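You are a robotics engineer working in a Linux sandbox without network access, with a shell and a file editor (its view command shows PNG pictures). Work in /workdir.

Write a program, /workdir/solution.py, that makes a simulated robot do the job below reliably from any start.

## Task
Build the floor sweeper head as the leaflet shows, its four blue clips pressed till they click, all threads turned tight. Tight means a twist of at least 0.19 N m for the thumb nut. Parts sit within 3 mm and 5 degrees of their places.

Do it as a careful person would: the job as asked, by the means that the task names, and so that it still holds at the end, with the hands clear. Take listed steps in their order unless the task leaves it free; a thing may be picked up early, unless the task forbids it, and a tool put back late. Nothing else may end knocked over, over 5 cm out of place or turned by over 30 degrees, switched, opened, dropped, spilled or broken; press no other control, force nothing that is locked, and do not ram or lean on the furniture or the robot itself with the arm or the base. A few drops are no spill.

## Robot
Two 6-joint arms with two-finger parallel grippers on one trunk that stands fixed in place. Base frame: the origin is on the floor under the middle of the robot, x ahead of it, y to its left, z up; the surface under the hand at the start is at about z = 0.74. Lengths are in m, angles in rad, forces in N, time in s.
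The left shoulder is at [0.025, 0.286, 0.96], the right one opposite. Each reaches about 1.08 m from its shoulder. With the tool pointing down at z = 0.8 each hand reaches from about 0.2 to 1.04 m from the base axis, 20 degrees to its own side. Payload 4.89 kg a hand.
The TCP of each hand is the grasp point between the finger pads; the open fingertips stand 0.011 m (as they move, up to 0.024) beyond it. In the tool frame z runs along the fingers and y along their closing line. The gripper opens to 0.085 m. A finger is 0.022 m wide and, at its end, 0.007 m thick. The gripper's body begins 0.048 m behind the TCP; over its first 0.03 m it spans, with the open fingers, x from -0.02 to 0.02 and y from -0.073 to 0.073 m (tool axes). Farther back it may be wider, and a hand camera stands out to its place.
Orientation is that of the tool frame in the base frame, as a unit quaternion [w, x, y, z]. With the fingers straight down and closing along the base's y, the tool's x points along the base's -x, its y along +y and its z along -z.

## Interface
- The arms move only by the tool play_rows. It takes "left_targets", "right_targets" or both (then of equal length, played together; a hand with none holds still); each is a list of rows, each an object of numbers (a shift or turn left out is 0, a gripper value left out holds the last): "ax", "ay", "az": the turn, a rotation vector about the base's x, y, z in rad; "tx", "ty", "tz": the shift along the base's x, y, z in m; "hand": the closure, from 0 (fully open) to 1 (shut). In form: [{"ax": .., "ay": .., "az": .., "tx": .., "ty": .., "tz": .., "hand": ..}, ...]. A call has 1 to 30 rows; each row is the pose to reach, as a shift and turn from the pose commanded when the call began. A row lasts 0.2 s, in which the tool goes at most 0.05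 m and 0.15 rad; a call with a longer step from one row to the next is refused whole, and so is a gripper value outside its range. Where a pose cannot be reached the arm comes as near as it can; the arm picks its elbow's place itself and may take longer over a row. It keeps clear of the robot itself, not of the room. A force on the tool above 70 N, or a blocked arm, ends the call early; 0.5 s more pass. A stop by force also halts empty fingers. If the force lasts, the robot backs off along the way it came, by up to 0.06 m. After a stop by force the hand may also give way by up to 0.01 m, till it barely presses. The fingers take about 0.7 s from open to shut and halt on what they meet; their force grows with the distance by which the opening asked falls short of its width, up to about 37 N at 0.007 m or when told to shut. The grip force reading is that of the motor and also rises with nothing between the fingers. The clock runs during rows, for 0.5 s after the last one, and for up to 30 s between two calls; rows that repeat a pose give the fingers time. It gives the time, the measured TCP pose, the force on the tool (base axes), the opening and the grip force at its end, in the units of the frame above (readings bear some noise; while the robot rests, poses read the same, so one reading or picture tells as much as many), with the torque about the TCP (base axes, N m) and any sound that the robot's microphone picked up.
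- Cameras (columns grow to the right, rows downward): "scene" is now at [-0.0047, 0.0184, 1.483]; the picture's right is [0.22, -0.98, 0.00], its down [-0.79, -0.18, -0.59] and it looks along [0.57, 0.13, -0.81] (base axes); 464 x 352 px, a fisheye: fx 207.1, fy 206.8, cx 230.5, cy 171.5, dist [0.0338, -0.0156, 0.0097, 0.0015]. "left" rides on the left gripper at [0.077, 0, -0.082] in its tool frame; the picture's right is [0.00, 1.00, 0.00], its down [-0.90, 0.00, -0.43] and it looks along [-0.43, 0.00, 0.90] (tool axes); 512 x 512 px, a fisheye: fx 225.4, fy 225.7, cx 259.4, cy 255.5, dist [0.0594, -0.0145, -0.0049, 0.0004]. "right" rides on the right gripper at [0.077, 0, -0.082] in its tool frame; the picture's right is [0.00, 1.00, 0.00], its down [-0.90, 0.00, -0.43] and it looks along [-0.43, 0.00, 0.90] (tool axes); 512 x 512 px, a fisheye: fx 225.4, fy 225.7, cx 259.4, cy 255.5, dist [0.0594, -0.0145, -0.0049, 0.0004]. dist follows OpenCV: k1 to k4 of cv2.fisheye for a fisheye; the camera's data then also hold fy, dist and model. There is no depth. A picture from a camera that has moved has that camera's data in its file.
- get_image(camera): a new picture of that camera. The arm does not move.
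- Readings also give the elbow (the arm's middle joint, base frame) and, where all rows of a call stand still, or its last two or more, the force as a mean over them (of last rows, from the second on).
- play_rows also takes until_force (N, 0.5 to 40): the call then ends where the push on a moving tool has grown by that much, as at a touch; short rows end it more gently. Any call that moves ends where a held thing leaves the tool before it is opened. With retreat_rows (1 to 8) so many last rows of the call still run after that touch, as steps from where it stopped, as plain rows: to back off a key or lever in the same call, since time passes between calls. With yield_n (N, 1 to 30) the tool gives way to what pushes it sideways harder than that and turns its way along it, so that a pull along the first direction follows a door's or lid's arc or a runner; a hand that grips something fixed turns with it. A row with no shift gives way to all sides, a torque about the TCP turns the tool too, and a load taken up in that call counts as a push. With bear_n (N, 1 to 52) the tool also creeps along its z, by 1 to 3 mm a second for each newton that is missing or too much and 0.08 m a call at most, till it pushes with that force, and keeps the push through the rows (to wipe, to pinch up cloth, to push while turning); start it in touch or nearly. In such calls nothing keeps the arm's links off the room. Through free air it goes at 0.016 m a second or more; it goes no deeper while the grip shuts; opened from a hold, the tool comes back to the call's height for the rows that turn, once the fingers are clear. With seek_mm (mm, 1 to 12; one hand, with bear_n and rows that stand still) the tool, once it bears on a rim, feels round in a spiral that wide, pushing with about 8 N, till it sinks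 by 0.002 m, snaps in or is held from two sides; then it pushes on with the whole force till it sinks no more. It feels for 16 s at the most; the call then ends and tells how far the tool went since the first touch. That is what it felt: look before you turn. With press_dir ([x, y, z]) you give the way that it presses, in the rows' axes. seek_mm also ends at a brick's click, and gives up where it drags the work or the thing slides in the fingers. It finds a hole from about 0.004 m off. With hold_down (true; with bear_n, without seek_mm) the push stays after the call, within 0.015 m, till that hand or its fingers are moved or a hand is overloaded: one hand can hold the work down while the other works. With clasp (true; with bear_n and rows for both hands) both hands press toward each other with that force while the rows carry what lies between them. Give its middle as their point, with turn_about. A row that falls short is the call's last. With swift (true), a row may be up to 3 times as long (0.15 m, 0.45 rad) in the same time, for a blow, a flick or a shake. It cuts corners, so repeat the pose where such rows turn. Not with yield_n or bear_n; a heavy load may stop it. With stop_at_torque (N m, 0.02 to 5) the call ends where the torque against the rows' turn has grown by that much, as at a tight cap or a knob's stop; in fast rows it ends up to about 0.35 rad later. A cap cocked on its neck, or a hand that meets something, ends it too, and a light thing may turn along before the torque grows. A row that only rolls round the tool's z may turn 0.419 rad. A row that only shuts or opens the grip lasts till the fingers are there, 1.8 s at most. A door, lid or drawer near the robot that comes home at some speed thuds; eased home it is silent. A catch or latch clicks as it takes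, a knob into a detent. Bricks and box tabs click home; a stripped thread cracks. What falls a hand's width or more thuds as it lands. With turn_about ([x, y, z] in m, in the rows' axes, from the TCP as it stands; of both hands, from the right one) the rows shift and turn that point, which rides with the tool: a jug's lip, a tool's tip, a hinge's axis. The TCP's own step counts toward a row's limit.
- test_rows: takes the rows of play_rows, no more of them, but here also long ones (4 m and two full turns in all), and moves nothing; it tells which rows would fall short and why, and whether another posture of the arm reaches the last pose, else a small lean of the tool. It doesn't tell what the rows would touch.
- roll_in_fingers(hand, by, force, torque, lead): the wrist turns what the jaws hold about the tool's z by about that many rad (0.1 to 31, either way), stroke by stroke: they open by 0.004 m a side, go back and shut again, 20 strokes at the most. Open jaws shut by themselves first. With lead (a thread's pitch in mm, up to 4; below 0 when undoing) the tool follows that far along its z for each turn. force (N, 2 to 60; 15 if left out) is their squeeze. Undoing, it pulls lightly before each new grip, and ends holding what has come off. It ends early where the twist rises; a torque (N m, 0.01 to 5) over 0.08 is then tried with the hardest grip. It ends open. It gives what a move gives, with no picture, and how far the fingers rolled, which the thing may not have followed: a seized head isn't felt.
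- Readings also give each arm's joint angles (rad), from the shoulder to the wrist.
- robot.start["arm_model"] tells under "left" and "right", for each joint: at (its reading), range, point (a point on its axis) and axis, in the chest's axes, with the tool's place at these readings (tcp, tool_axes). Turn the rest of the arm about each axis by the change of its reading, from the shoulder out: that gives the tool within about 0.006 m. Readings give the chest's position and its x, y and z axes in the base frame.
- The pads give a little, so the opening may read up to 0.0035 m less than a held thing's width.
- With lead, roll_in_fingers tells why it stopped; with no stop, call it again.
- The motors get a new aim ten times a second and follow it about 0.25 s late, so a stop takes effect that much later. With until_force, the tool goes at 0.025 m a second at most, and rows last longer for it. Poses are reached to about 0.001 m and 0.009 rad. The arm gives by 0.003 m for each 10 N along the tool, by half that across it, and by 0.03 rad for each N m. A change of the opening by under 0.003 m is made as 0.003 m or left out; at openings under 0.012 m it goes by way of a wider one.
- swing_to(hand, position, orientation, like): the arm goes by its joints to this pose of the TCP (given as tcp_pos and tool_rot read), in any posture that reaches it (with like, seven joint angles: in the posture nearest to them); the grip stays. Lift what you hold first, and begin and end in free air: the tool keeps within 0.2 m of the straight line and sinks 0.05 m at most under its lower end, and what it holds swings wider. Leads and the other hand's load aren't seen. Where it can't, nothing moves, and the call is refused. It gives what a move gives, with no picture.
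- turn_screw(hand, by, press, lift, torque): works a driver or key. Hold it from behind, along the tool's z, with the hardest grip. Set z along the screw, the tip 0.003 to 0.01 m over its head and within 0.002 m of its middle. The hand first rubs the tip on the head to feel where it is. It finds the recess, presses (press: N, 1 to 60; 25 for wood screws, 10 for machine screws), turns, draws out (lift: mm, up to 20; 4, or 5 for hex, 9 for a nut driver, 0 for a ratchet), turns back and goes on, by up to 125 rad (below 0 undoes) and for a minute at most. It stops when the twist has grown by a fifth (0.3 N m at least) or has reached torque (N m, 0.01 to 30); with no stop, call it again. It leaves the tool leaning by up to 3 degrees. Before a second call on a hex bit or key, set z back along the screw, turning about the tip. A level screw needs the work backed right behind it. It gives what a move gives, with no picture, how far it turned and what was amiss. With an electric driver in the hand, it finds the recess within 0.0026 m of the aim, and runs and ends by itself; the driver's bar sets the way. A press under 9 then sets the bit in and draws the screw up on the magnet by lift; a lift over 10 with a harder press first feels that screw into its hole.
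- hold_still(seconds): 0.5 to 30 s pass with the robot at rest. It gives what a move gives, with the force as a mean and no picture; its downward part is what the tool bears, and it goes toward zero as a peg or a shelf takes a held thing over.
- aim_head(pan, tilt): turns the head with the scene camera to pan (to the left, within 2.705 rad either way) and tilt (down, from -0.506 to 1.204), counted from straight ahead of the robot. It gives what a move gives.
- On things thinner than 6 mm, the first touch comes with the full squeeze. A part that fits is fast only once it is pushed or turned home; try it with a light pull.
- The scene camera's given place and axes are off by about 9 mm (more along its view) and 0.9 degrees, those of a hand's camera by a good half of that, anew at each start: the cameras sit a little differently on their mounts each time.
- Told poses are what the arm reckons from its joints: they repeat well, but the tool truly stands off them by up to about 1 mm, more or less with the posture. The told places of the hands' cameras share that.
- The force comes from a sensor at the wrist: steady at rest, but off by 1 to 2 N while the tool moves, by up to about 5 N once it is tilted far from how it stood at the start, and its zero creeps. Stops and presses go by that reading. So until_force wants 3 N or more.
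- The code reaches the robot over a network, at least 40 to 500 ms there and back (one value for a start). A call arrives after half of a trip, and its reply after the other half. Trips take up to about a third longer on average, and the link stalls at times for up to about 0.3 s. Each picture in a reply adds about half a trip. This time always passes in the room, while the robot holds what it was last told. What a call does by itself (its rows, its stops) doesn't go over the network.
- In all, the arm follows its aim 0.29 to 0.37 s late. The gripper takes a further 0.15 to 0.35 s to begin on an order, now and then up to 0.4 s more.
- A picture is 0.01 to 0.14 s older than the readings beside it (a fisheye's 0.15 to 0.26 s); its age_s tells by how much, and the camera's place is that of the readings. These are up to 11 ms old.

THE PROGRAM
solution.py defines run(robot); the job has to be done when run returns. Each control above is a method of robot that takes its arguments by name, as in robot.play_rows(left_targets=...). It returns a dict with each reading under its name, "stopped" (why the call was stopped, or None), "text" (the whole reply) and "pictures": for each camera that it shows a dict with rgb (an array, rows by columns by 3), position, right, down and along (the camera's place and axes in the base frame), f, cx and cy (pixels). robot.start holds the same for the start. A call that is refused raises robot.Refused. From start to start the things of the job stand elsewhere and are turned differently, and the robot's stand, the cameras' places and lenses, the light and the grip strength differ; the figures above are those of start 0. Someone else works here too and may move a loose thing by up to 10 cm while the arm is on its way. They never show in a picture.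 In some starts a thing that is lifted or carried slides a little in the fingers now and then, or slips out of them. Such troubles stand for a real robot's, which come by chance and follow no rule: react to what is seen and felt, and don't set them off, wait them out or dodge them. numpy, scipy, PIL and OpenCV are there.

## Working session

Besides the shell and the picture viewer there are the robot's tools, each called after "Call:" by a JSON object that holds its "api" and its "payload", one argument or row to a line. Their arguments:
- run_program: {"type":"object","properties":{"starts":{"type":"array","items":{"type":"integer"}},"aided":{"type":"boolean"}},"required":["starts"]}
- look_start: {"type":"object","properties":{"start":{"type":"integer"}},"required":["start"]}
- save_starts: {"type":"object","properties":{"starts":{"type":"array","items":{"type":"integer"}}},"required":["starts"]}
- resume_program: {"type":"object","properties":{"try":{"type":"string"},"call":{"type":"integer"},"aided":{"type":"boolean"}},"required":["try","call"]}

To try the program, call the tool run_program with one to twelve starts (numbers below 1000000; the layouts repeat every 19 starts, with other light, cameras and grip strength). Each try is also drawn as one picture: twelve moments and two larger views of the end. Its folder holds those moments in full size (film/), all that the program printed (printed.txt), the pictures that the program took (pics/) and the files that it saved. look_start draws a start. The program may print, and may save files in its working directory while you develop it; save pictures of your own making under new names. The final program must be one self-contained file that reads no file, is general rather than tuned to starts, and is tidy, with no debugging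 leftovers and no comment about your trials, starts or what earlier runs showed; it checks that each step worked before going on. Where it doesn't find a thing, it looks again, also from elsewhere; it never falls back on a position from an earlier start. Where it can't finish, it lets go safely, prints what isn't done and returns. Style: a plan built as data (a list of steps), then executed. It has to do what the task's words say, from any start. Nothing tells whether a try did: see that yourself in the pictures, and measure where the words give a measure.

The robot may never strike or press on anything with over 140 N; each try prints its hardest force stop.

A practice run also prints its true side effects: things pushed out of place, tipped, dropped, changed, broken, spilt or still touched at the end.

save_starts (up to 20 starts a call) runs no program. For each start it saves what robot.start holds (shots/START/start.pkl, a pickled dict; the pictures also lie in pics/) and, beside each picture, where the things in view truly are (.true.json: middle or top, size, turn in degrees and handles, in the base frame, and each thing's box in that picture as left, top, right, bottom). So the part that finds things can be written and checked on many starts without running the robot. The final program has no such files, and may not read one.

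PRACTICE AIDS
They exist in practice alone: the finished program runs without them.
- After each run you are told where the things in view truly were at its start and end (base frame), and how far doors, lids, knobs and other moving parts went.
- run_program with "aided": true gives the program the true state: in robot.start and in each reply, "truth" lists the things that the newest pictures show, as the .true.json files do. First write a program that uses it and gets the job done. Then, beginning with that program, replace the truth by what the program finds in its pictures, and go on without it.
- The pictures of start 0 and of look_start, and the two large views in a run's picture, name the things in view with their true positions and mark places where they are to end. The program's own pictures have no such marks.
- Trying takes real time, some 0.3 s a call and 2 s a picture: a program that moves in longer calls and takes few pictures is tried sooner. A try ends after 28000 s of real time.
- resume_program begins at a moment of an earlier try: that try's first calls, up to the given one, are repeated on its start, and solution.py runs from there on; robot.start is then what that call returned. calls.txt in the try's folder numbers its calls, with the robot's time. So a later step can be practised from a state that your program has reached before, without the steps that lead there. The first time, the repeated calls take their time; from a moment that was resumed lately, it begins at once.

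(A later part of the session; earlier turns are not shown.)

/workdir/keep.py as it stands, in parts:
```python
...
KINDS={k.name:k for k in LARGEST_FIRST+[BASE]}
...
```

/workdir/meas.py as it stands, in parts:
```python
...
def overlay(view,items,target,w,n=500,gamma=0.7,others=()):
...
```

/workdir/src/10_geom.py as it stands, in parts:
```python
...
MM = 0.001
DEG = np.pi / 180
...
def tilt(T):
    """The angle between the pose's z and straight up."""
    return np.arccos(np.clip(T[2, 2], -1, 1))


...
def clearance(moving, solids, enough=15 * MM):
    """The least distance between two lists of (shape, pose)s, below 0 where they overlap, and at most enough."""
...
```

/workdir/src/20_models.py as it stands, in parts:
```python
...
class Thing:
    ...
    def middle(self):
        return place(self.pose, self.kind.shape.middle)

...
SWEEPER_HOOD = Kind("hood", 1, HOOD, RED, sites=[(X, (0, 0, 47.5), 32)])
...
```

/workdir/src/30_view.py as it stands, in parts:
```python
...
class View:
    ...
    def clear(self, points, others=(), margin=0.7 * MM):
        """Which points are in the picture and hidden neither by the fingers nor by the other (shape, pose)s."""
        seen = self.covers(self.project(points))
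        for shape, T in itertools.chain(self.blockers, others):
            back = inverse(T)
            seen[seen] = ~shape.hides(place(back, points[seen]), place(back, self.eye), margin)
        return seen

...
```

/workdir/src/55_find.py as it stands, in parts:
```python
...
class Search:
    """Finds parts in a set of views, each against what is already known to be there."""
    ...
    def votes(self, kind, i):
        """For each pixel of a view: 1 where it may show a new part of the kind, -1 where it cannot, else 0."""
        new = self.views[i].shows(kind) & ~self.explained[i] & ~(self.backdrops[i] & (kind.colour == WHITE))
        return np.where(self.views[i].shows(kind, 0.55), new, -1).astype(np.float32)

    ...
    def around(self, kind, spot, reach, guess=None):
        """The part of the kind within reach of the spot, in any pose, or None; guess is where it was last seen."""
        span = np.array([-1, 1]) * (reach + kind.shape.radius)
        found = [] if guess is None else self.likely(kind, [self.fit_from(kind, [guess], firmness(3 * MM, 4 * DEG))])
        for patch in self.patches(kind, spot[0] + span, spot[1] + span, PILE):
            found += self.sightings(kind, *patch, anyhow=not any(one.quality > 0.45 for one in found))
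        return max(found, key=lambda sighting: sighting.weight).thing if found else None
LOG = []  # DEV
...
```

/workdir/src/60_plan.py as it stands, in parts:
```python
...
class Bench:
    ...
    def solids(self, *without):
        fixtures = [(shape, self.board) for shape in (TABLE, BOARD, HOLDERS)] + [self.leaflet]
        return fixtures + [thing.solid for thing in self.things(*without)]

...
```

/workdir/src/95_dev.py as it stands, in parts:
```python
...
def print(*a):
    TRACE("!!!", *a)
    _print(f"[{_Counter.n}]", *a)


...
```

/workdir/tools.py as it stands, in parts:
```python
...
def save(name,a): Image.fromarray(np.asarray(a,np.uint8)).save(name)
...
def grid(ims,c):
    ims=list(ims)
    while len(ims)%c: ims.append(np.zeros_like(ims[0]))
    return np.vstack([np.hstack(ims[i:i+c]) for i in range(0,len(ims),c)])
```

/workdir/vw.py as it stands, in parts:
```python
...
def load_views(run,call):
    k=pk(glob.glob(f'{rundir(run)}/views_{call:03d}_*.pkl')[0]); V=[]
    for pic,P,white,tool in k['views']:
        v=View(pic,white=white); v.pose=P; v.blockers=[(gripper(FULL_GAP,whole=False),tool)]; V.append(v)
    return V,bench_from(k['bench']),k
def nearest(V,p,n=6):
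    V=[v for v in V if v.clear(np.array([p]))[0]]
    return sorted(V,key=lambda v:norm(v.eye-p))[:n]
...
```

```bash
cd /workdir && cat src/70_job.py src/90_run.py
```

```text
# ---------------------------------------------------------------- getting about, and looking round

class Scout:
    """The two arms over the bench: how they travel and what they see there."""

    def __init__(self, robot):
        readings = dict(robot.start)
        self.arms = left, right = [Arm(robot, readings, name) for name in ("left", "right")]
        left.partner, right.partner = right, left
        self.bench = None
        self.shifts = itertools.cycle((0.04, -0.03, 0.0))

    def above(self, arm, T, gap=None):
        """The tool pose T, raised till the hand and what it holds are clear of everything on the bench."""
        free = self.bench.free_height if self.bench else BENCH_Z + 0.12
        return shifted(T, Z * max(0.0, free - lowest(arm.solids(T, gap))))

    def travel(self, arm, T, gap=None):
        """Takes the hand to T over everything on the bench, and round the leaflet and the other hand."""
        obstacles = arm.partner.solids(arm.partner.pose) + ([self.bench.leaflet] if self.bench else [])
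        least = 0.6 * min(clearance(arm.solids(P), obstacles) for P in (arm.aim, T)) - MM
        raised = functools.partial(self.above, arm)
        pulls = (-0.08 * X, 0.12 * arm.side * Y, -0.16 * X, 0.1 * Z)
        detours = [[shifted(raised(P), pull) for P in (arm.aim, T)] for pull in pulls]
        for stops in [[], *detours, [upright_tool((0.5, 0.25 * arm.side, 1.05))]]:
            legs = [arm.route(A, B, raised) for A, B in itertools.pairwise([arm.aim, *stops, T])]
            if all(legs) and all(clearance(arm.solids(P), obstacles) >= least for leg in legs for P in leg):
                return arm.follow(sum(legs, []), gap)
        raise Trouble(f"there is no free way for the {arm.name} hand")

    def park(self, arm):
        spot = upright_tool((0.42, 0.5 * arm.side, 1.0))
        if norm(arm.aim[:3, 3] - spot[:3, 3]) > 0.02:
            self.travel(arm, spot)

    def go(self, arm, T, gap=None):
        self.park(arm.partner)
        self.travel(arm, T, gap)

    def lookout(self, arm, point, yaws, rise=0.0):
        """A tool pose over the point, at the first of these yaws that the arm can take, or as near as it can get."""
        toward = unit((arm.base - point) * (1, 1, 0))
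        for back, yaw in itertools.product(np.arange(0, 0.4, 0.02), yaws):
            T = shifted(self.above(arm, upright_tool(point + back * toward, yaw), FULL_GAP), Z * rise)
            if arm.reaches(T) and clearance(arm.solids(T, FULL_GAP), [self.bench.leaflet]) > 10 * MM:
                return T
        raise Trouble(f"the {arm.name} hand cannot look there")

    def view_from(self, arm, T):
        self.go(arm, T, FULL_GAP)
        return arm.look()

    def views_of(self, arm, point, yaw):
        """Pictures of a place from two sides, the last with the tool over it at this yaw."""
        aside = np.copysign(80 * DEG, -np.sin(yaw))
        return [self.view_from(arm, self.lookout(arm, point, yaws)) for yaws in ((yaw + aside, yaw - aside), (yaw, 0.0))]

    def sweep(self, arm, shift=0.0):
        """Pictures of the arm's half of the table."""
        board = self.bench.board
        spots = ((0.16, 0.06), (0.16, 0.24), (0.14, 0.42), (0.02, 0.44), (0.02, 0.28), (0.02, 0.14))
        points = [place(board, (x - 2 * max(shift, 0), (y + shift) * arm.side, 0)) for x, y in spots]
        return [self.view_from(arm, self.lookout(arm, point, [heading(board)], 0.06)) for point in points]

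    def spot_chassis(self):
        """Roughly where the chassis is."""
        for arm, x, y in zip(itertools.cycle(self.arms), (0.62, 0.66, 0.72, 0.52, 0.6), (0.1, -0.05, 0.2, -0.2, 0.35)):
            fit = find_chassis(self.view_from(arm, upright_tool((x, y, 1.0))))
            if fit.support > 0.3:
                return np.r_[fit.pose[:2, 3], BENCH_Z]
        raise Trouble("the chassis is not to be seen")

    def calibrate(self, arm, centre):
        """Learns from the chassis how the hand's camera sits and tints; gives the chassis's pose."""
        ahead = unit((centre - arm.base) * (1, 1, 0))
        for height in (0.14, 0.17, 0.2):
            spot, bearing = centre - 0.03 * ahead + height * Z, np.arctan2(ahead[1], ahead[0])
            poses = [upright_tool(spot, bearing + yaw * DEG, pitch * DEG)
                     for yaw, pitch in ((0, 0), (-95, 0), (-40, 30), (40, 30), (95, 0))]
            views = [self.view_from(arm, T) for T in poses if arm.reaches(T)]
            mount, chassis, support = calibration(views) if len(views) > 2 else (None, None, 0.0)
            if support > 0.3:
                arm.mount, arm.white = mount, table_white(views, chassis)
                return chassis
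        raise Trouble(f"the {arm.name} camera does not make out the chassis")

    def get_bearings(self):
        """Finds the chassis, calibrates the cameras on it, and finds the loose parts."""
        centre, views = self.spot_chassis(), []
        for arm in self.arms:
            chassis = self.calibrate(arm, centre)
            self.bench = Bench(nudged(chassis, between(chassis, self.bench.board) / 2) if self.bench else chassis)
            views += self.sweep(arm)
        self.survey(views)

    def survey(self, views):
        """Finds all loose parts anew: first those that lie flat, then any that lie on something."""
        bench = self.bench
        KEEP_VIEWS("survey", views, bench)
        bench.loose, bench.inspected = [], None
        leaflet = find_leaflet(views, bench.board)
        TRACE("leaflet", show(inverse(bench.board) @ leaflet.pose), round(leaflet.support, 2))
        if leaflet.support > 0.35:
            bench.leaflet = (STAND, leaflet.pose)
        search = Search(views, bench)
        x, y, _ = bench.board[:3, 3]
        for anyhow, kind in itertools.product((False, True), LARGEST_FIRST):
            if bench.missing(kind):
                bench.loose += search.find(kind, bench.missing(kind), (x - 0.3, x + 0.33), (y - 0.62, y + 0.62), anyhow)
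        TRACE("found", [(t.kind.name.split()[-1], show(t.middle), round(tilt(t.pose) / DEG)) for t in bench.loose])

    def measure(self, views, thing, shift=(1.5 * MM, 1.5 * MM, MM)):
        """Fits a thing that should be where it is thought to be."""
        shape, others = thing.kind.shape, self.bench.solids(thing)[3:]
        fit = fit_edges(views, shape, thing.pose, firmness(shift, 3 * DEG), others, (4, 3, 2, 1.5, 1.5))
        TRACE("measure", thing.kind.name, show(between(thing.pose, fit.pose)), round(fit.support, 2), fit.count)
        KEEP("measure", views[-1], [(thing.kind, fit.pose)])
        return fit

    def stands(self, views, thing, least=0.35):
        """Whether colour and edges show the thing at its pose; None if too little of that place is in sight."""
        coloured, seen, whole = sum(view.tally(thing, self.bench.solids(thing)[3:]) for view in views)
        if seen <= 0.25 * whole:
            return None
        fit = self.measure(views, thing)
        TRACE("   colour", round(coloured / seen, 2), "seen", round(seen / whole, 2))
        return bool(coloured > 0.4 * seen and fit.support > least and Thing(thing.kind, fit.pose).fills(thing.pose))

    def review(self, views):
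        """Strikes off the fitted parts that have left their seats."""
        bench = self.bench
        for step, thing in list(bench.fitted.items()):
            if not step.finish and self.stands(views, thing, 0.2) is False:
                print(f"The {step} seems to have left its seat.")
                del bench.fitted[step]
                found = Search(views, bench).around(thing.kind, thing.middle, 0.03, thing.pose)
                bench.loose += [found] if found else []

    def look_again(self, step):
        """Takes stock of the whole bench, from other places than the last time; the step may have done itself."""
        views, shift = [], next(self.shifts)
        for arm in self.arms:
            near = self.views_of(arm, self.bench.chassis.middle, -arm.side * 80 * DEG)
            views += near + self.sweep(arm, shift)
        self.review(near)
        if not step.finish and self.stands(near, seated := Thing(step.kind, self.bench.seat(step)), 0.45):
            self.bench.fitted[step] = seated
        self.survey(views)

    def inspect(self, arm, thing, yaw=0.0):
        """Looks at a loose thing closely and corrects its pose; it may have been moved, or be gone."""
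        bench, spot = self.bench, thing.middle
        views = self.views_of(arm, spot, yaw)
        KEEP_VIEWS("inspect", views, bench)
        search = Search(views, bench, thing)
        found = search.around(thing.kind, spot, 0.02, thing.pose) or search.around(thing.kind, spot, 0.12)
        if not found:
            KEEP("gone", views[0], [(thing.kind, thing.pose)]); KEEP("gone2", views[1], [(thing.kind, thing.pose)])
            bench.loose.remove(thing)
            raise Trouble(f"a {thing.kind.name} is no longer where it was")
        TRACE("inspect", thing.kind.name, "moved", show(found.middle - spot), "tilt", round(tilt(found.pose) / DEG), *[(l[1], l[4], l[2]) for l in LOG if l[3] is found.pose])
        KEEP("found", views[1], [(thing.kind, found.pose)])
        thing.pose = found.pose
        bench.inspected = (arm, thing) if norm(found.middle - spot) < 25 * MM else None

    def look_for(self, arm, kind, spot):
        """Looks for a part that has slipped from the fingers near this spot, and at what it may have hit."""
        bench, views = self.bench, self.views_of(arm, spot, 0.0)
        KEEP_VIEWS("lost", views, bench)
        found = Search(views, bench).around(kind, spot, 0.12)
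        TRACE("look for", kind.name, "at", show(spot), "found", found and (show(found.middle), round(tilt(found.pose) / DEG), *[(l[1], l[4], l[2]) for l in LOG if l[3] is found.pose]))
        found and KEEP("found", views[1], [(kind, found.pose)])  # DEV
        bench.loose += [found] if found else []
        self.review(views)

    def sight_chassis(self, views, *others):
        """Corrects the pose of the chassis, which has some play in its stops, if enough of it shows."""
        bench, last = self.bench, self.bench.chassis.pose
        prior = firmness((1.5 * MM, 1.5 * MM, 0.4 * MM), (0.1 * DEG, 0.1 * DEG, 0.3 * DEG))
        level = pose((*last[:2, 3], bench.board[2, 3]), last[:3, :3])
        fit = fit_edges(views, CHASSIS, last, prior, [*bench.solids(bench.chassis)[4:], *others], (3, 2, 1.5, 1.5), level)
        TRACE("   chassis", show(between(bench.board, fit.pose)), round(fit.support, 2), fit.count)
        if fit.support > 0.3 and fit.count > 50:
            bench.correct(fit.pose)

    def sight(self, arm):
        """Corrects the pose of the held part, and that of the chassis if it is near."""
        view, tool = arm.look(), arm.pose
        fit = fit_held(view, arm.carried, tool)
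        TRACE("sight", show(between(arm.held.pose, inverse(tool) @ fit.pose)), round(fit.support, 2), fit.count)
        KEEP("sight", view, [(arm.held.kind, fit.pose)], tool=tool, gap=arm.gap)
        if fit.support > 0.2:
            arm.held.pose = inverse(tool) @ fit.pose
        if norm(tool[:3, 3] - self.bench.chassis.middle) < 0.17:
            self.sight_chassis([view], arm.carried.solid)


# ---------------------------------------------------------------- doing the job

class Job(Scout):
    """Carries out a plan, step by step."""

    def __init__(self, robot):
        super().__init__(robot)
        self.origin = None  # where the part in hand was taken from

    def pick(self, arm, thing, grasp):
        bench, T, self.origin = self.bench, thing.pose @ grasp.tool, thing.pose
        spare = min(grasp.room(thing.pose, bench.solids(thing)[2:]), grasp.own_room + 3 * MM)
        gap = grasp.opening + np.clip(spare - 1.5 * MM, 0, 3.5 * MM) * (1 if grasp.width < 5 * MM else 2)
        up = unit(Z - T[2, 1] * T[:3, 1])
        near = shifted(T, 35 * MM * up)
        bench.doubts.append(T)
        bench.inspected = None
        self.go(arm, self.above(arm, near, gap), gap)
        if up[2] < 0.999 and arm.feel(near) or arm.feel(T) and norm(between(arm.pose, T)[:3]) > 1.5 * MM:
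            raise Trouble(f"the fingers met something on the way to a {thing.kind.name}")
        arm.take(thing, grasp)
        stray = thing in bench.strays()
        bench.loose.remove(thing)
        if stray and arm.feel(near, 6.0):
            bench.loose.append(arm.release())
            raise Trouble(f"the {thing.kind.name} does not come loose")
        bench.doubts.pop()

    def let_go(self, arm):
        """Leaves the held part where it is and rises; gives the part."""
        thing = arm.release()
        self.bench.loose.append(thing)
        arm.move(self.above(arm, arm.aim))
        return thing

    def set_down(self, arm, spot):
        self.go(arm, self.above(arm, spot @ inverse(arm.held.pose)))
        self.sight(arm)
        arm.feel(shifted(spot, -6 * MM * Z) @ inverse(arm.held.pose))
        self.let_go(arm)

    def hand_over(self, giver, meeting, grasp):
        taker = giver.partner
        self.go(giver, meeting @ inverse(giver.held.pose))
        self.sight(giver)
        thing = giver.carried
        self.travel(taker, backed(thing.pose @ grasp.tool, 0.1), grasp.opening + 8 * MM)
        taker.move(backed(thing.pose @ grasp.tool, 0.035))
        view = taker.look()
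        fit = fit_edges([view], thing.kind.shape, thing.pose, firmness(1.5 * MM, DEG), giver.solids(giver.pose)[:1])
        TRACE("handover", show(between(thing.pose, fit.pose)), round(fit.support, 2), fit.count)
        KEEP("handover", view, [(thing.kind, fit.pose)])
        if fit.support > 0.3:
            thing.pose = fit.pose
        taker.move(backed(thing.pose @ grasp.tool, 0.025))
        if taker.feel(thing.pose @ grasp.tool):
            raise Trouble(f"the {taker.name} hand met something on the way to the {thing.kind.name}")
        taker.take(thing, grasp)
        giver.release()
        giver.move(backed(giver.aim, 0.1))

    def seat(self, arm, step, yaw):
        """Brings the held part down on its seat."""
        name, goal = step.kind.name, (step.drop + step.proud) * MM
        hover, enough = (step.entry + 4) * MM, goal + min(3.5 * MM, (step.entry * MM - goal) / 2)

        def tool_at(height):
            return self.bench.seat(step, yaw, height) @ inverse(arm.held.pose)

        def too_high():
            TRACE("   height", show(between(self.bench.seat(step, yaw), arm.carried.pose)), arm.readings[arm.name + "_force"])
            return arm.carried.pose[2, 3] > self.bench.seat(step, yaw, enough)[2, 3]

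        self.go(arm, self.above(arm, tool_at(hover)))
        self.sight(arm)
        for _ in range(2):
            if arm.feel(tool_at(hover)):
                raise Trouble(f"the {name} met something above its seat")
            arm.settle()
            self.sight(arm)
            arm.feel(tool_at(hover - MM))
            if not arm.feel(tool_at(goal if step.drop else goal - 3 * MM), 5.0) or not too_high():
                return
            for options in ({}, {"seek_mm": 3}):
                arm.press(9, rows=2, **options)
                if not too_high():
                    return
        raise Trouble(f"the {name} does not go into its seat")

    def confirm(self, arm, thing, step, yaw):
        """Makes sure that the part that has just been let go is where it should be."""
        views = self.views_of(arm, thing.middle, tool_yaw(arm.aim))
        self.sight_chassis(views)
        thing.pose = seat = self.bench.seat(step, yaw, step.proud * MM)
        if not self.stands(views, thing):
            self.inspect(arm, thing, tool_yaw(arm.aim))
            if not thing.fills(seat):
                raise Trouble(f"the {thing.kind.name} does not sit in its place")

    def click(self, arm, step, clip, _):
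        """Presses on a clip with the shut fingertips till it snaps."""
        T = upright_tool(np.r_[clip.middle[:2], highest([clip.solid]) + tip_reach(0.0)], tool_yaw(arm.aim))
        arm.move(self.above(arm, T, 0.0), 0.0)
        arm.move(shifted(T, 8 * MM * Z))
        arm.feel(shifted(T, -4 * MM * Z))
        for force in CLICK_FORCES:
            if "snap" not in arm.sounds:
                arm.press(force)
                TRACE("pressed", force, show(between(T, arm.pose)), arm.sounds)
        arm.move(self.above(arm, arm.aim))
        if "snap" not in arm.sounds:
            raise Trouble("the clip did not click")

    def screw(self, arm, step, nut, axis):
        """Runs a nut down its stud till it is tight; one that binds on the way is taken off again."""
        bench, width, yaw, turned = self.bench, 25.6 * MM, tool_yaw(arm.aim), 0.0

        def reach_for(base):
            T = upright_tool((*axis[:2], base + 3 * MM + tip_reach(width)), yaw)
            self.go(arm, self.above(arm, T), width + 10 * MM)
            if arm.feel(T):
                raise Trouble("the fingers met something on the way to the nut")

        for _ in range(3):
            reach_for(nut.pose[2, 3])
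            stopped, limit = "", turned + 2 * np.pi * (nut.pose[2, 3] - bench.seat(step)[2, 3] + 2 * MM) / MM
            while not stopped and turned < limit:
                more, stopped = arm.roll(min(25.0, limit - turned + 0.2), TIGHT)
                turned += more
                TRACE("rolled", round(turned, 1), stopped, show(arm.pose))
            arm.move(self.above(arm, arm.aim))
            nut.pose = shifted(nut.pose, Z * max(-turned / (2 * np.pi) * MM, bench.seat(step)[2, 3] - nut.pose[2, 3]))
            views = self.views_of(arm, nut.middle, yaw)
            self.sight_chassis(views)
            nut.pose = self.measure(views, nut, (0.5 * MM, 0.5 * MM, 4 * MM)).pose
            if "torque asked for" in stopped:
                if nut.fills(bench.seat(step)):
                    return
                break
        reach_for(nut.pose[2, 3])
        arm.roll(-min(31.0, turned + 3), 2 * TIGHT)
        nut.pose = bench.seat(step, height=step.proud * MM)
        raise Trouble("the nut did not run down tight")

    def advance(self, step):
        """Makes the next move toward the step: a close look, the moving of a part, or the fitting itself."""
        bench = self.bench
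        for thing in bench.loose:
            if thing.kind is step.kind and not step.finish and thing.fills(bench.seat(step)):
                return bench.fit(step, thing)
        move = next_move(bench, self.arms, step)
        if move is None:
            raise Trouble(f"no {step.kind.name} is to be had")
        arm, thing = move.arm, move.thing
        if bench.inspected != (arm, thing):
            return self.inspect(arm, thing, tool_yaw(thing.pose @ move.grasp.tool))
        TRACE("move", arm.name, thing.kind.name, "cost", round(move.cost, 1), "grasp", move.grasp.width, move.grasp.cost, round(slant(thing.pose @ move.grasp.tool) / DEG), "at", show(thing.pose), "aside" * (move.place is not None), "handover" * bool(move.second))
        if step.covers and move.place is None and not bench.reviewed:
            bench.reviewed, bench.inspected = True, None
            return self.review(self.views_of(arm, bench.chassis.middle, -arm.side * 80 * DEG))
        self.pick(arm, thing, move.grasp)
        if move.place is not None:
            return self.set_down(arm, move.place)
        if move.second:
            self.hand_over(arm, move.meeting, move.second)
            arm = arm.partner
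        arm.sounds = ""
        self.seat(arm, step, move.yaw)
        thing = self.let_go(arm)
        axis = thing.middle
        self.confirm(arm, thing, step, move.yaw)
        if step.finish:
            getattr(self, step.finish)(arm, step, thing, axis)
        bench.fit(step, thing)

    def free_hands(self):
        """Gets both hands empty and clear of the bench; gives what slipped out of them, and about where."""
        lost = []
        for arm in sorted(self.arms, key=lambda arm: bool(arm.held)):
            if arm.held and not arm.spans(arm.grasp.width):
                thing = arm.release()
                back = (self.origin[:3, 3] - thing.middle) * (1, 1, 0)
                spot = thing.middle + unit(back) * min(norm(back), 0.07)
                lost.append((arm, thing.kind, np.r_[spot[:2], BENCH_Z]))
                self.bench.dropped.add(thing.kind)
            elif not arm.held and arm.gap < FULL_GAP - 5 * MM:
                arm.release()
            if clearance(arm.solids(arm.pose), arm.partner.solids(arm.partner.pose), 0.05) < 0.05 and not arm.held:
                arm.feel(backed(arm.aim, 0.1), 10.0)
            raised = self.above(arm, arm.aim)
            if raised[2, 3] > arm.aim[2, 3] + MM and arm.feel(raised, 10.0) and arm.held:
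                self.let_go(arm)
            arm.settle()
        for arm in self.arms:
            if arm.held:
                spots = (free_place(self.bench, arm, arm.grasp, rest, self.bench.solids()) for rest in arm.grasp.rests)
                self.set_down(arm, next((spot for spot in spots if spot is not None), self.origin))
        return lost

    def recover(self, step, thorough):
        for arm, kind, spot in self.free_hands():
            self.look_for(arm, kind, spot)
        if thorough or self.bench.missing(step.kind):
            self.look_again(step)

    def withdraw(self):
        """Leaves the bench with empty hands."""
        for action in [self.free_hands] * bool(self.bench) + [functools.partial(self.park, arm) for arm in self.arms]:
            try:
                action()
            except Trouble as trouble:
                print(f"While withdrawing, {trouble}.")

    def carry_out(self, plan):
        """Works at the first step of the plan that is not done, till all are."""
        moves, troubles, shaken = collections.Counter(), collections.Counter(), False
        while step := next((step for step in plan if step not in self.bench.fitted), None):
            if moves[step] == MOST_MOVES or troubles[step] == MOST_TROUBLES:
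                raise Trouble(f"the {step} could not be fitted")
            moves[step] += 1
            try:
                if shaken:
                    self.recover(step, troubles[step] % 2 == 0)
                else:
                    CHECKPOINT(self, plan.index(step), moves[step])
                    self.advance(step)
                shaken = False
            except Trouble as trouble:
                print(f"{step}: {trouble}.")
                troubles[step] += 1
                shaken = True


def run(robot):
    job = Job(robot)
    try:
        job.get_bearings()
        job.carry_out(PLAN)
    except Trouble as trouble:
        print(f"Giving up: {trouble}.")
    finally:
        job.withdraw()
    undone = [step for step in PLAN if not job.bench or step not in job.bench.fitted]
    for step in undone:
        print(f"Not done: {step}.")
    if not undone:
        print("The sweeper head is built.")
```

```bash
cd /workdir && cat src/95_dev.py tmp/drop.py vw.py log.sh keep.py build.sh t_find.py
```

```text
import pickle as _pickle, json as _json, os as _os, time as _time
np.set_printoptions(suppress=True, linewidth=200, legacy="1.25")
_KINDS = {k.name: k for k in LARGEST_FIRST + [BASE]}
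_config = _json.load(open("/workdir/dev.json")) if _os.path.exists("/workdir/dev.json") else {}


def show(v):
    v = np.asarray(v)
    if v.shape == (4, 4):
        v = between(np.eye(4), v)
    return " ".join(f"{x:.1f}" for x in v * np.array([1000, 1000, 1000, 57.3, 57.3, 57.3])[:len(v)])


def TRACE(*a):
    open("trace.txt", "a").write(" ".join([f"[{_Counter.n}]"] + [str(x) for x in a]) + "\n")


_print = print


def print(*a):
    TRACE("!!!", *a)
    _print(f"[{_Counter.n}]", *a)


def TRACE_CALL(arm, reply):
    extra = {k: v for k, v in reply.items() if k not in _Counter.usual and v and not k.endswith("mean force") and "joints allow" not in k and not k.startswith("stop")}
    if reply["stopped"] and "as much as was asked" not in reply["stopped"] or extra:
        TRACE("   reply:", reply["stopped"], extra)


def _against_truth(thing):
    near = [t for t in _Counter.truth if t["name"].endswith(thing.kind.name)]
    if near:
        t = min(near, key=lambda t: norm(thing.middle - t["centre"]))
        off = t["centre"] - thing.middle
        if norm(off) > 2.2 * MM or abs(t["tilt"] - tilt(thing.pose) / DEG) > 4 and thing.kind is not BRUSH_ROLLER:
            TRACE("      TRUTH off", show(off), "tilt", t["tilt"], "mine", round(tilt(thing.pose) / DEG))


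def KEEP(tag, view, items, **more):
    k = dict(tag=tag, call=_Counter.n, picture=view.picture, pose=view.pose, white=view.white, items=[(k.name, T) for k, T in items], truth=_Counter.truth, **more)
    for kind, T in items:
        _against_truth(Thing(kind, T))
    _pickle.dump(k, open(f"keep_{_Counter.n:03d}_{tag}.pkl", "wb"))


def KEEP_VIEWS(tag, views, bench):
    LOG.clear(); LAST.clear()
    k = dict(views=[(v.picture, v.pose, v.white, v.blockers[0][1]) for v in views], bench=_bench_data(bench), truth=list(_Counter.truths.values()))
    _pickle.dump(k, open(f"views_{_Counter.n:03d}_{tag}.pkl", "wb"))


class _Counter:
    n = 0
    usual = set()
    truth, truths = [], {}

    def __init__(self, robot, start):
        self._robot, self.start, self.Refused = robot, start, robot.Refused

    def __getattr__(self, name):
        def call(**kw):
            reply = getattr(self._robot, name)(**kw)
            _Counter.n += 1
            if name == "get_image" and reply.get("truth"):
                _Counter.truth = reply["truth"]["things"] if isinstance(reply["truth"], dict) else reply["truth"]
                open("truth.txt", "a").write(f"[{_Counter.n}] " + "; ".join(f"{t['name']} {t['centre']} {t['yaw']} {t['tilt']}" for t in _Counter.truth) + "\n")
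                _Counter.truths.update({(t["name"], tuple(np.round(t["centre"], 2))): {**t, "call": _Counter.n} for t in _Counter.truth})
            open("replies.txt", "a").write(f"--- {_Counter.n} {name} { {k: v for k, v in kw.items() if 'targets' not in k} }\n{reply['text']}\n")
            return reply
        return call


class _Stop(BaseException):
    pass


def _bench_data(bench):
    return dict(leaflet=bench.leaflet[1] if bench.leaflet[0] is STAND else None, board=bench.board, chassis=bench.chassis.pose, doubts=list(bench.doubts),
                fitted={PLAN.index(s): t.pose for s, t in bench.fitted.items()}, loose=[(t.kind.name, t.pose) for t in bench.loose])


def _bench_from(data):
    bench = Bench(data["board"])
    if data.get("leaflet") is not None:
        bench.leaflet = STAND, data["leaflet"]
    bench.chassis.pose, bench.doubts = data["chassis"], list(data["doubts"])
    bench.fitted = {PLAN[i]: Thing(PLAN[i].kind, T) for i, T in data["fitted"].items()}
    bench.loose = [Thing(_KINDS[n], T) for n, T in data["loose"]]
    return bench


def CHECKPOINT(job, index, moves):
    bench, arms = job.bench, job.arms
    state = dict(index=index, calls=_Counter.n, start={k: v for k, v in arms[0].robot.start.items() if k not in ("pictures", "truth")},
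                 readings={k: v for k, v in arms[0].readings.items() if k not in ("pictures", "truth")},
                 arms=[(a.mount, a.white, a.aim) for a in arms], bench=_bench_data(bench), reviewed=bench.reviewed,
                 inspected=bench.inspected and bench.inspected[1] in bench.loose and (arms.index(bench.inspected[0]), bench.loose.index(bench.inspected[1])))
    _pickle.dump(state, open(f"state_{_Counter.n:03d}.pkl", "wb"))
    TRACE(f"== step {index} {PLAN[index].kind.name} move {moves}, t {arms[0].readings['t']}, cpu {_time.process_time():.0f}")
    if index >= _config.get("stop", 99):
        raise _Stop()


_final_run = run


def run(robot):
    resumed = robot.start.get("t", 1) > 0
    state = _pickle.load(open(_config["state"], "rb")) if resumed else None
    proxy = _Counter(robot, state["start"] if resumed else robot.start)
    _Counter.seed = proxy.start["pictures"]["scene"]["position"][0] + proxy.start["pictures"]["left"]["position"][1] if "pictures" in proxy.start else 0
    _Counter.usual = set(proxy.start) | {"truth", "pictures"}
    if resumed:
        def get_bearings(job):
            _Counter.n = state["calls"]
            job.arms[0].readings.update(state["readings"])
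            for arm, (arm.mount, arm.white, arm.aim) in zip(job.arms, state["arms"]):
                pass
            job.bench = _bench_from(state["bench"])
            job.bench.reviewed = state["reviewed"]
            if state["inspected"]:
                job.bench.inspected = job.arms[state["inspected"][0]], job.bench.loose[state["inspected"][1]]
            if _config.get("script"):
                exec(open(_config["script"]).read(), {**globals(), "job": job, "robot": proxy})
        Job.get_bearings = get_bearings
    if _config.get("patch"):
        exec(open(_config["patch"]).read(), globals())
    try:
        _final_run(proxy)
    except _Stop:
        pass
Job.screw = lambda *a: None
_rng = np.random.default_rng(int(abs(_Counter.seed) * 1e6) % 100000)
_todo = {PLAN[_rng.choice([i for i, s in enumerate(PLAN) if s.kind is k])]: _rng.uniform(0.35, 1.0) for k in LARGEST_FIRST if _rng.random() < _config.get("odds", {}).get(k.name, 0.5)}
TRACE("drops", [(str(s), round(f, 2)) for s, f in _todo.items()])
_seat, _follow = Job.seat, Arm.follow
def _dropping_seat(job, arm, step, yaw):
    arm.drop_at = _todo.pop(step, None)
    return _seat(job, arm, step, yaw)
def _dropping_follow(arm, poses, gap=None):
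    f = getattr(arm, "drop_at", None)
    if f is None or not arm.held:
        return _follow(arm, poses, gap)
    arm.drop_at = None
    k = max(1, int(len(poses) * f))
    arm.play(poses[:k])
    TRACE("DROP", arm.held.kind.name, "at", show(inverse(_jobs[0].bench.board) @ arm.carried.pose))
    arm.play([arm.aim] * 2, arm.gap + 12 * MM)
    raise Trouble("dropped on purpose")
_jobs = []
_init = Job.__init__
def _new(job, robot):
    _init(job, robot); _jobs.append(job)
Job.__init__, Job.seat, Arm.follow = _new, _dropping_seat, _dropping_follow
from keep import *
def bench_from(data):
    bench = Bench(data["board"])
    if data.get("leaflet") is not None: bench.leaflet = STAND, data["leaflet"]
    bench.chassis.pose, bench.doubts = data["chassis"], list(data["doubts"])
    bench.fitted = {PLAN[i]: Thing(PLAN[i].kind, T) for i, T in data["fitted"].items()}
    bench.loose = [Thing(KINDS[n], T) for n, T in data["loose"]]
    return bench
def load_views(run,call):
    k=pk(glob.glob(f'{rundir(run)}/views_{call:03d}_*.pkl')[0]); V=[]
    for pic,P,white,tool in k['views']:
        v=View(pic,white=white); v.pose=P; v.blockers=[(gripper(FULL_GAP,whole=False),tool)]; V.append(v)
    return V,bench_from(k['bench']),k
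def nearest(V,p,n=6):
    V=[v for v in V if v.clear(np.array([p]))[0]]
    return sorted(V,key=lambda v:norm(v.eye-p))[:n]
if __name__=='__main__':
    V,b,k=load_views(sys.argv[1],int(sys.argv[2])); p=np.array(list(map(float,sys.argv[3:6]))); w=float(sys.argv[6])
    items=[t.solid for t in b.things(b.chassis) if norm(t.middle-p)<w] if len(sys.argv)>7 else []
    save('tmp/a.png',grid([overlay(v,items,p,w,450) for v in nearest(V,p)],3))
#!/bin/bash
# log.sh RUN_startS [first call] [last call]
d=$(ls -d runs/$1 runs/$1_* 2>/dev/null | head -1); awk -v a=${2:-0} -v b=${3:-99999} '{n=substr($1,2)+0; if(n>=a&&n<=b) print}' $d/trace.txt | grep -v "${V:-^$}" | cut -c1-${W:-220}
from meas import *
import sys,time,os
def TRACE(*a): pass
def TRACE_CALL(*a): pass
def KEEP(*a,**k): pass
KINDS={k.name:k for k in LARGEST_FIRST+[BASE]}
def rundir(r): return (glob.glob(f'runs/{r}')+sorted(glob.glob(f'runs/{r}_*')))[0]
def kept(path):
    k=pk(path); v=View(k['picture'],white=k['white']); v.pose=k['pose']
    if 'tool' in k: v.blockers=[(gripper(k['gap']+2*MM,whole=False),k['tool'])]
    k['view']=v; k['solids']=[(KINDS[n].shape,T) for n,T in k['items']]
    return k
if __name__=='__main__':
    d=rundir(sys.argv[1]); ims=[]
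    for c in sys.argv[3:]:
        k=kept(glob.glob(f'{d}/keep_{int(c):03d}_*.pkl')[0]); sh,T=k['solids'][0]
        ims.append(overlay(k['view'],k['solids'],place(T,sh.middle),float(sys.argv[2]),500 if len(sys.argv)<10 else 380))
    save('tmp/a.png',grid(ims,3 if len(sys.argv)<10 else 4))
#!/bin/bash
cd /workdir; cat src/[0-9]*.py > solution.py; python3 -m py_compile solution.py; wc -l solution.py
from v4 import *
import tools
NAME={'hood':'sweeper hood'}
def compare(things,T):
    for th in things:
        c=[t for t in T if t['name']==NAME.get(th.kind.name,th.kind.name)]
        cs=place(th.pose,th.kind.shape.corners); mid=th.middle
        t=min(c,key=lambda t:norm(mid-t['centre'])) if c else None
        tilt=np.degrees(np.arccos(th.pose[2,2])); log=[l for l in LOG if l[3] is th.pose][0]
        if t is None: print('  ??',th.kind.name,mid.round(3),round(tilt),log[1:3]); continue
        dy=(np.degrees(heading(th.pose))-t['yaw']-90+90)%180-90
        e=(mid-t['centre'])*1000
        bad=norm(e)>2.5 or (abs(tilt-t['tilt'])>4 and th.kind is not BRUSH_ROLLER) or (abs(dy)>3 and th.kind is not THUMB_NUT and t['tilt']<20)
        margin=[l for l in log[2] if l[2]!=log[2][0][2]]
        if th.kind is THUMB_NUT and norm(e)>20: print('    nut not in truth',log[1],log[4]); continue
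        if bad or VERB or log[1]*log[4]<0.3 or (margin and margin[0][0]>0.8*log[2][0][0]): print('  !!' if bad else '    ',th.kind.name,e.round(1),'yaw',round(dy,1),'tilt',round(tilt),t['tilt'],log[1],log[4],log[2][:3])
VERB=len(sys.argv)==2
if __name__=='__main__':
  for s in map(int,sys.argv[1:]):
    d,C,V=prepared(s); t0=time.time(); LOG.clear()
    b=Bench(C); lf=find_leaflet(V,C); b.leaflet=(STAND,lf.pose); pickle.dump(lf.pose,open(f"tmp/leaf{s}.pkl","wb")); print("leaflet",round(lf.support,2)); S=Search(V,b); things=[]; ts=[]
    for K in LARGEST_FIRST:
        t=time.time(); f=S.find(K,K.number,C[0,3]+np.array([-0.26,0.33]),C[1,3]+np.array([-0.58,0.6])); things+=f; ts.append(round(time.time()-t,1))
        if len(f)<K.number: print('  MISSING',K.name,[l[1:3] for l in LOG if l[0]==K.name])
    print(s,round(time.time()-t0,1),ts,'rejected',[(l[0][-5:],l[1],l[4]) for l in LOG if not any(l[3] is th.pose for th in things)])
    compare(things,truths(d))
    pickle.dump([(t.kind.name,t.pose) for t in things],open(f'tmp/things{s}.pkl','wb'))
```

```bash
cd /workdir && cat > tmp/v1.py <<'EOF'
import sys; sys.path.insert(0,'/workdir')
from vw import *
ims=[]
for run,call,p in (('014_start41',383,(0.635,0.142,0.8)),('014_start44',448,(0.712,0.137,0.797)),('014_start52',504,(0.749,0.18,0.806))):
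    V,b,k=load_views(run,call)
    print(run,[ (t['name'],t['centre'],t['tilt']) for t in k['truth'] if 'hood' in t['name']])
    ims+=[cv2.resize(np.clip(v.rgb,0,255).astype(np.uint8),(450,450)) for v in V]
save('tmp/a.png',grid([ims[i] for i in (0,2,4,1,3,5)],3))
EOF
./py tmp/v1.py; cat meas.py | head -60
```

```text
014_start41 [('sweeper hood', [0.653, 0.391, 0.779], 0), ('sweeper hood', [0.635, 0.142, 0.8], 10)]
014_start44 [('sweeper hood', [0.77, 0.381, 0.778], 5), ('sweeper hood', [0.712, 0.137, 0.797], 9)]
014_start52 [('sweeper hood', [0.814, 0.458, 0.779], 0), ('sweeper hood', [0.749, 0.18, 0.806], 11)]
import glob
for _f in sorted(glob.glob('/workdir/src/[1-8]*.py')): exec(compile(open(_f).read(),_f,'exec'))
from tools import pk, save, grid
np.set_printoptions(suppress=True,linewidth=200,legacy="1.25")
import pickle
def overlay(view,items,target,w,n=500,gamma=0.7,others=()):
    d=unit(np.asarray(target)-view.eye)
    u=np.cross(d,Z)
    if norm(u)<0.25: u=-view.pose[:3,0]+d*(view.pose[:3,0]@d)
    u=unit(u);v=np.cross(d,u);D=norm(np.asarray(target)-view.eye)
    a=(np.arange(n)-n/2)*w/n;A,B=np.meshgrid(a,a)
    uv=view.project(np.asarray(target)+A[...,None]*u+B[...,None]*v).astype(np.float32)
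    im=cv2.remap(view.rgb,uv[...,0],uv[...,1],cv2.INTER_CUBIC)
    im=(255*(np.clip(im,0,255)/255)**gamma).astype(np.uint8)
    for k,(sh,T) in enumerate(items):
        P=place(T,sh.points[visible_edges(view,sh,T,list(others)+[it for j,it in enumerate(items) if j!=k])])-view.eye
        q=np.stack([P@u,P@v],1)/(P@d)[:,None]*D*n/w+n/2
        for x,y in q[(P@d)>0]:
            if 0<=x<n and 0<=y<n: cv2.circle(im,(int(x*16),int(y*16)),14,[(255,0,255),(255,255,0),(0,255,255)][k%3],-1,cv2.LINE_AA,4)
    return im
def edge_report(views,Ts,shape,reach=1.5,sym=(1,1,0),minn=10):
    """per symmetric straight edge: triangulated offsets"""
    G={}
    for view,T in zip(views,Ts):
        idx=visible_edges(view,shape,T)
        px,nr,sl=edge_normals(view,place(T,shape.points[idx]),shape.along[idx]@T[:3,:3].T)
        off,st=nearest_edges(view,px,nr,reach); sl=sl@T[:3,:3]
        for i,o,s,g in zip(idx,off,st,sl):
            ax=np.abs(shape.along[i]).argmax()
            if abs(shape.along[i][ax])<0.999 or shape.smooth[i]: continue
            p=shape.points[i]; sg=np.where(np.array(sym)&(p<0),-1,1); k=[j for j in range(3) if j!=ax]
            G.setdefault(('xyz'[ax],)+tuple(np.round((p*sg)[k]*1000,2)),[]).append([*(g*sg)[k]/1000,o,s])
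    for key in sorted(G):
        a=np.array(G[key]); w0=a[:,3]**2/(a[:,3]**2+100); w=w0
        if w0.sum()<minn: continue
        for _ in range(6):
            H=(a[:,:2].T*w)@a[:,:2]+np.eye(2)*0.5; s=np.linalg.solve(H,(a[:,:2].T*w)@a[:,2]); r=a[:,2]-a[:,:2]@s; w=w0/(1+(r/0.4)**2)**2
        sd=np.sqrt(np.diag(np.linalg.inv(H)))
        print('%s (%6.2f,%6.2f) -> (%6.2f,%6.2f) sd %.2f %.2f n %4d in %.2f'%(*key,key[1]+s[0],key[2]+s[1],*sd,w0.sum(),w.sum()/w0.sum()))
def handeye(V,fits,T0,M0=np.eye(4),scale=False):
    rel=[inverse(v.pose)@f.pose for v,f in zip(V,fits)]
    def res(x):
        M=M0@pose(x[:3],x[3:6]); T=nudged(T0,x[6:12]); out=[]
        for v,r in zip(V,rel):
            r=r.copy(); r[:3,3]*=1+x[12]
            out.append(between(T,v.told@M@r)*[1000,1000,1000,200,200,200])
        return np.r_[np.concatenate(out),x[12]*(0.01 if scale else 1e5)]
    s=least_squares(res,np.zeros(13),loss='soft_l1',f_scale=0.5)
    x=s.x
    return M0@pose(x[:3],x[3:6]),nudged(T0,x[6:12]),x[12],s.fun[:-1].reshape(-1,6)
def show(T): return np.round(between(np.eye(4),T)*[1000,1000,1000,57.3,57.3,57.3],2)
def TRACE(*a): pass
def TRACE_CALL(*a): pass
def KEEP(*a,**k): pass
def KEEP_VIEWS(*a,**k): pass
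```

View /workdir/tmp/a.png

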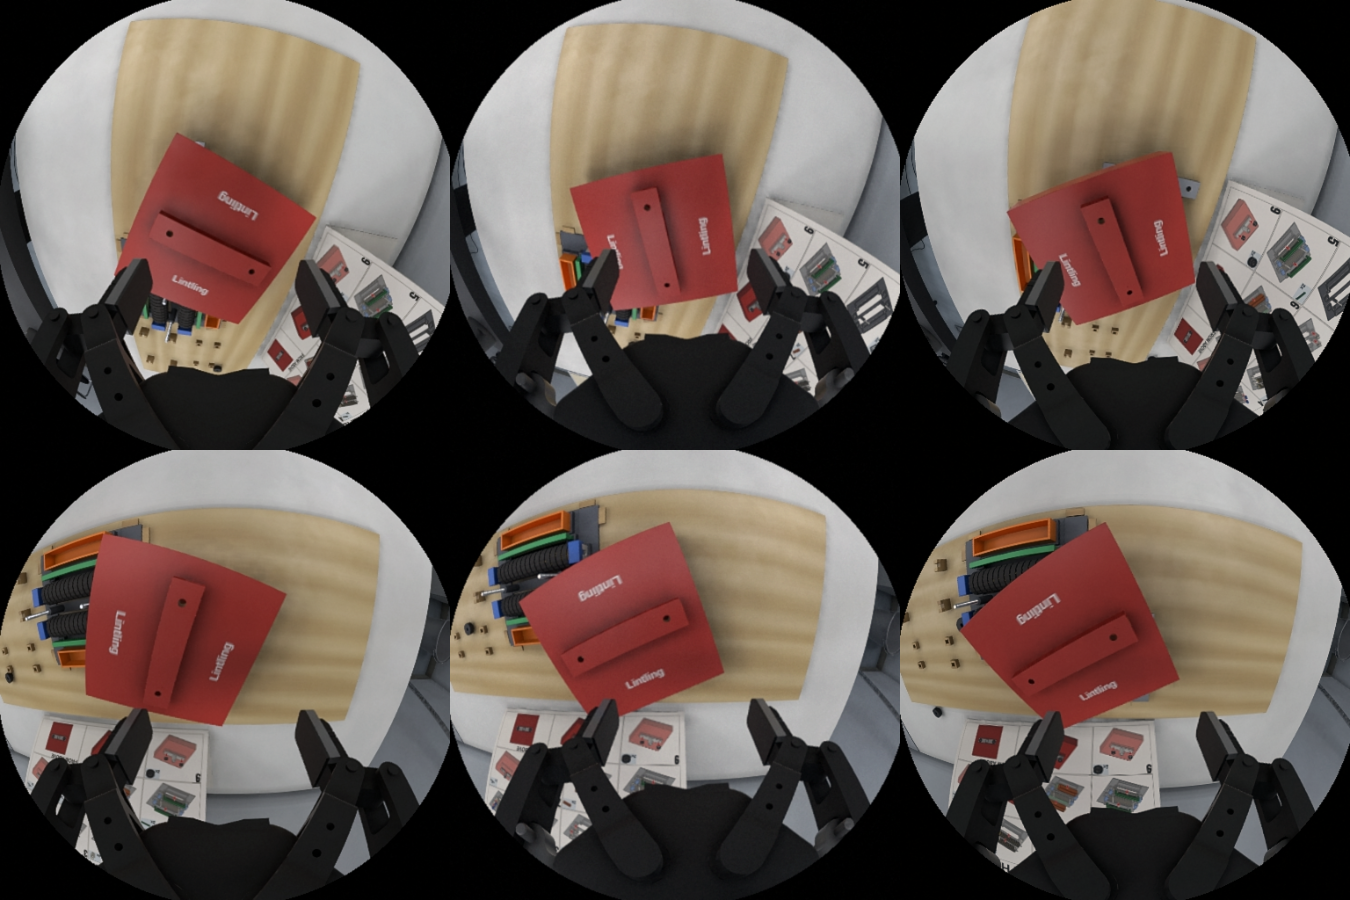

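```bash
cd /workdir && cat > tmp/v2.py <<'EOF'
import sys; sys.path.insert(0,'/workdir')
from vw import *
for run,call,p in (('014_start41',383,(0.635,0.142,0.8)),('014_start44',448,(0.712,0.137,0.797)),('014_start52',504,(0.749,0.18,0.806))):
    V,b,k=load_views(run,call); LOG.clear(); t0=time.time()
    S=Search(V,b); f=S.around(SWEEPER_HOOD,np.array([*p[:2],0.75]),0.12)
    print(run,f and f.middle,round(time.time()-t0))
    for l in LOG:
        th=Thing(SWEEPER_HOOD,l[3]); print('  ',l[1],l[4],l[2],th.middle.round(3),round(tilt(l[3])/DEG), round(clearance([th.solid],S.solids[2:])/MM,1))
EOF
./py tmp/v2.py
```

```text
014_start41 None 3
   0.55 0.27 [(45, 0.27, 2), (44, 0.27, 2)] [0.634 0.146 0.778] 4 -21.5
   0.65 0.76 [(300, 0.76, 2), (300, 0.76, 2)] [0.635 0.143 0.799] 10 -21.4
014_start44 None 4
   0.53 0.19 [(-5, 0.19, 2), (-7, 0.19, 2)] [0.712 0.141 0.781] 2 -21.5
   0.64 0.68 [(268, 0.68, 2), (268, 0.68, 2)] [0.711 0.136 0.797] 9 -21.5
014_start52 None 4
   0.45 0.21 [(6, 0.21, 2), (5, 0.21, 2)] [0.75  0.181 0.779] 4 -21.4
   0.68 0.66 [(278, 0.66, 2), (278, 0.66, 2)] [0.749 0.179 0.806] 11 -21.5
```

```bash
cd /workdir && W=200 ./log.sh 014_start48 140 200 | grep -v "measure\|colour" | head -40; grep "^\[15[89]\]" runs/014_start48/truth.txt | tr ';' '\n' | grep -i roller; cat > tmp/v3.py <<'EOF'
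import sys; sys.path.insert(0,'/workdir')
from vw import *
run,call,name=sys.argv[1],int(sys.argv[2]),sys.argv[3]; K=KINDS[name]; p=np.array(list(map(float,sys.argv[4:6]))+[0.78])
V,b,k=load_views(run,call); LOG.clear(); t0=time.time()
S=Search(V,b); f=S.around(K,p,0.12)
print(run,f and f.middle,round(time.time()-t0))
for l in LOG:
    th=Thing(K,l[3]); print('  ',l[1],l[4],l[2],th.middle.round(3),round(tilt(l[3])/DEG), round(clearance([th.solid],S.solids[2:])/MM,1))
save('tmp/a.png',grid([overlay(v,[(K.shape,l[3]) for l in LOG[-1:]],p,0.35,600) for v in nearest(V,p,4)],2))
EOF
```

```text
[141]    chassis 0.7 0.3 0.0 0.0 0.1 -0.2 0.51 2810
[141] == step 4 brush roller move 1, t 287.3, cpu 92
[146] inspect brush roller moved 0.3 0.5 1.8 tilt 6 (1.07, 0.64, [(136, 0.64, 2), (134, 0.63, 2)])
[146] == step 4 brush roller move 2, t 299.8, cpu 95
[146] move right brush roller cost -1.5 grasp 0.035 0.0 6 at 604.2 -140.1 752.6 9.6 1.3 179.6  
[151] DROP brush roller at 21.5 -42.8 98.9 1.7 1.1 179.9
[152] !!! brush roller at x 27.25, y 0 mm on the chassis: dropped on purpose.
[159] look for brush roller at 670.6 -10.7 750.0 found None
[159] !!! The bearing block at x 27.25, y -80 mm on the chassis seems to have left its seat.
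[193]       TRUTH off -1.3 -48.0 19.0 tilt 41 mine 1
[193] leaflet 243.4 -56.4 -9.6 0.0 -0.0 -0.3 0.65
[193] found [('hood', '778.3 528.6 777.1', 4), ('roller', '676.0 -141.2 768.5', 1), ('box', '845.5 134.0 763.1', 3), ('comb', '785.2 -140.7 764.7', 2), ('comb', '718.9 -97.1 762.7', 2), ('bracket', '7
[193] == step 2 bearing block move 3, t 383.0, cpu 252
[193] !!! bearing block at x 27.25, y -80 mm on the chassis: no bearing block is to be had.
 brush roller [0.707, 0.048, 0.788] -87.0 41
 roller comb [0.719, -0.096, 0.765] 94.0 0
 brush roller [0.676, -0.141, 0.77] -90.0 11
 roller comb [0.786, -0.141, 0.765] -90.0 0
```

```bash
cd /workdir && ./py tmp/v3.py 014_start48 159 "brush roller" 0.707 0.048
```

```text
014_start48 None 3
   0.58 0.25 [(17, 0.25, 2), (17, 0.25, 2)] [0.714 0.049 0.767] 0 -16.7
   0.27 0.2 [(-1, 0.2, 2), (-7, 0.18, 2)] [0.711 0.074 0.786] 24 -14.1
```

View /workdir/tmp/a.png

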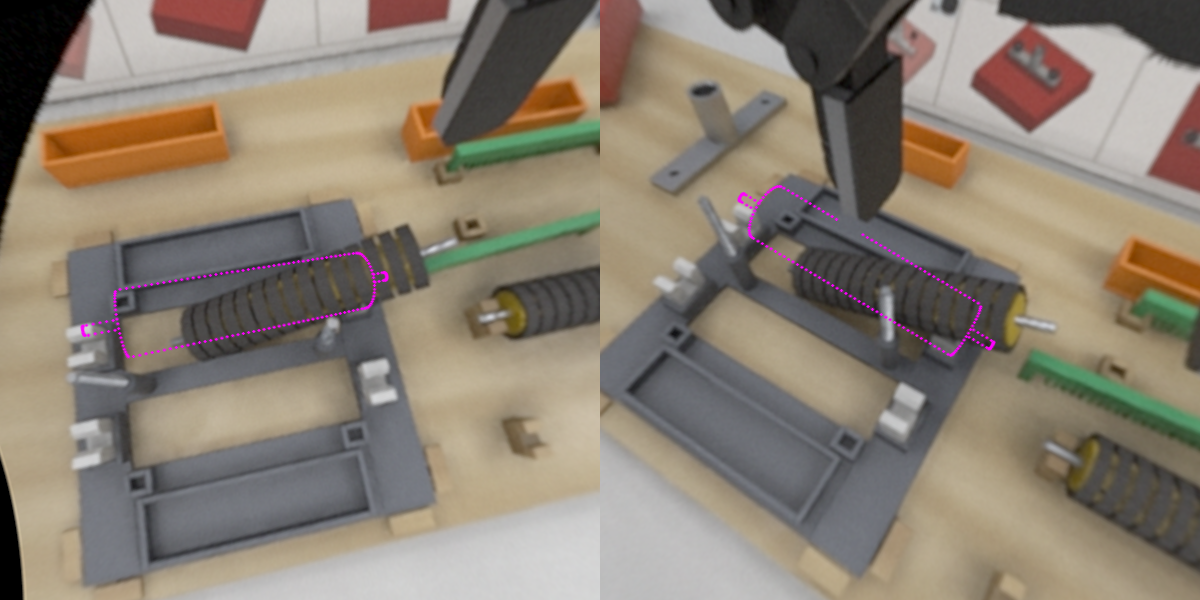

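```bash
cd /workdir && cat > tmp/v4.py <<'EOF'
import sys; sys.path.insert(0,'/workdir')
from vw import *
run,call,name=sys.argv[1],int(sys.argv[2]),sys.argv[3]; K=KINDS[name]; p=np.array(list(map(float,sys.argv[4:6]))+[0.78])
V,b,k=load_views(run,call); S=Search(V,b); ims=[]
for v in nearest(V,p,2):
    i=V.index(v); rgb=v.rgb.copy()
    ims.append(overlay(v,[],p,0.35,450))
    vo=S.votes(K,i); v.rgb=np.repeat(((vo+1)*127)[...,None],3,2); ims.append(overlay(v,[],p,0.35,450,gamma=1))
    g=cv2.GaussianBlur(rgb,(0,0),1.0); r=np.log((g[...,2]+2)/(g[...,0]+2)); v.rgb=np.repeat((128+r*600)[...,None],3,2); ims.append(overlay(v,[],p,0.35,450,gamma=1))
    v.rgb=rgb
save('tmp/a.png',grid(ims,3))
EOF
./py tmp/v4.py 014_start48 159 "brush roller" 0.707 0.048
```

```text
(no output)
```

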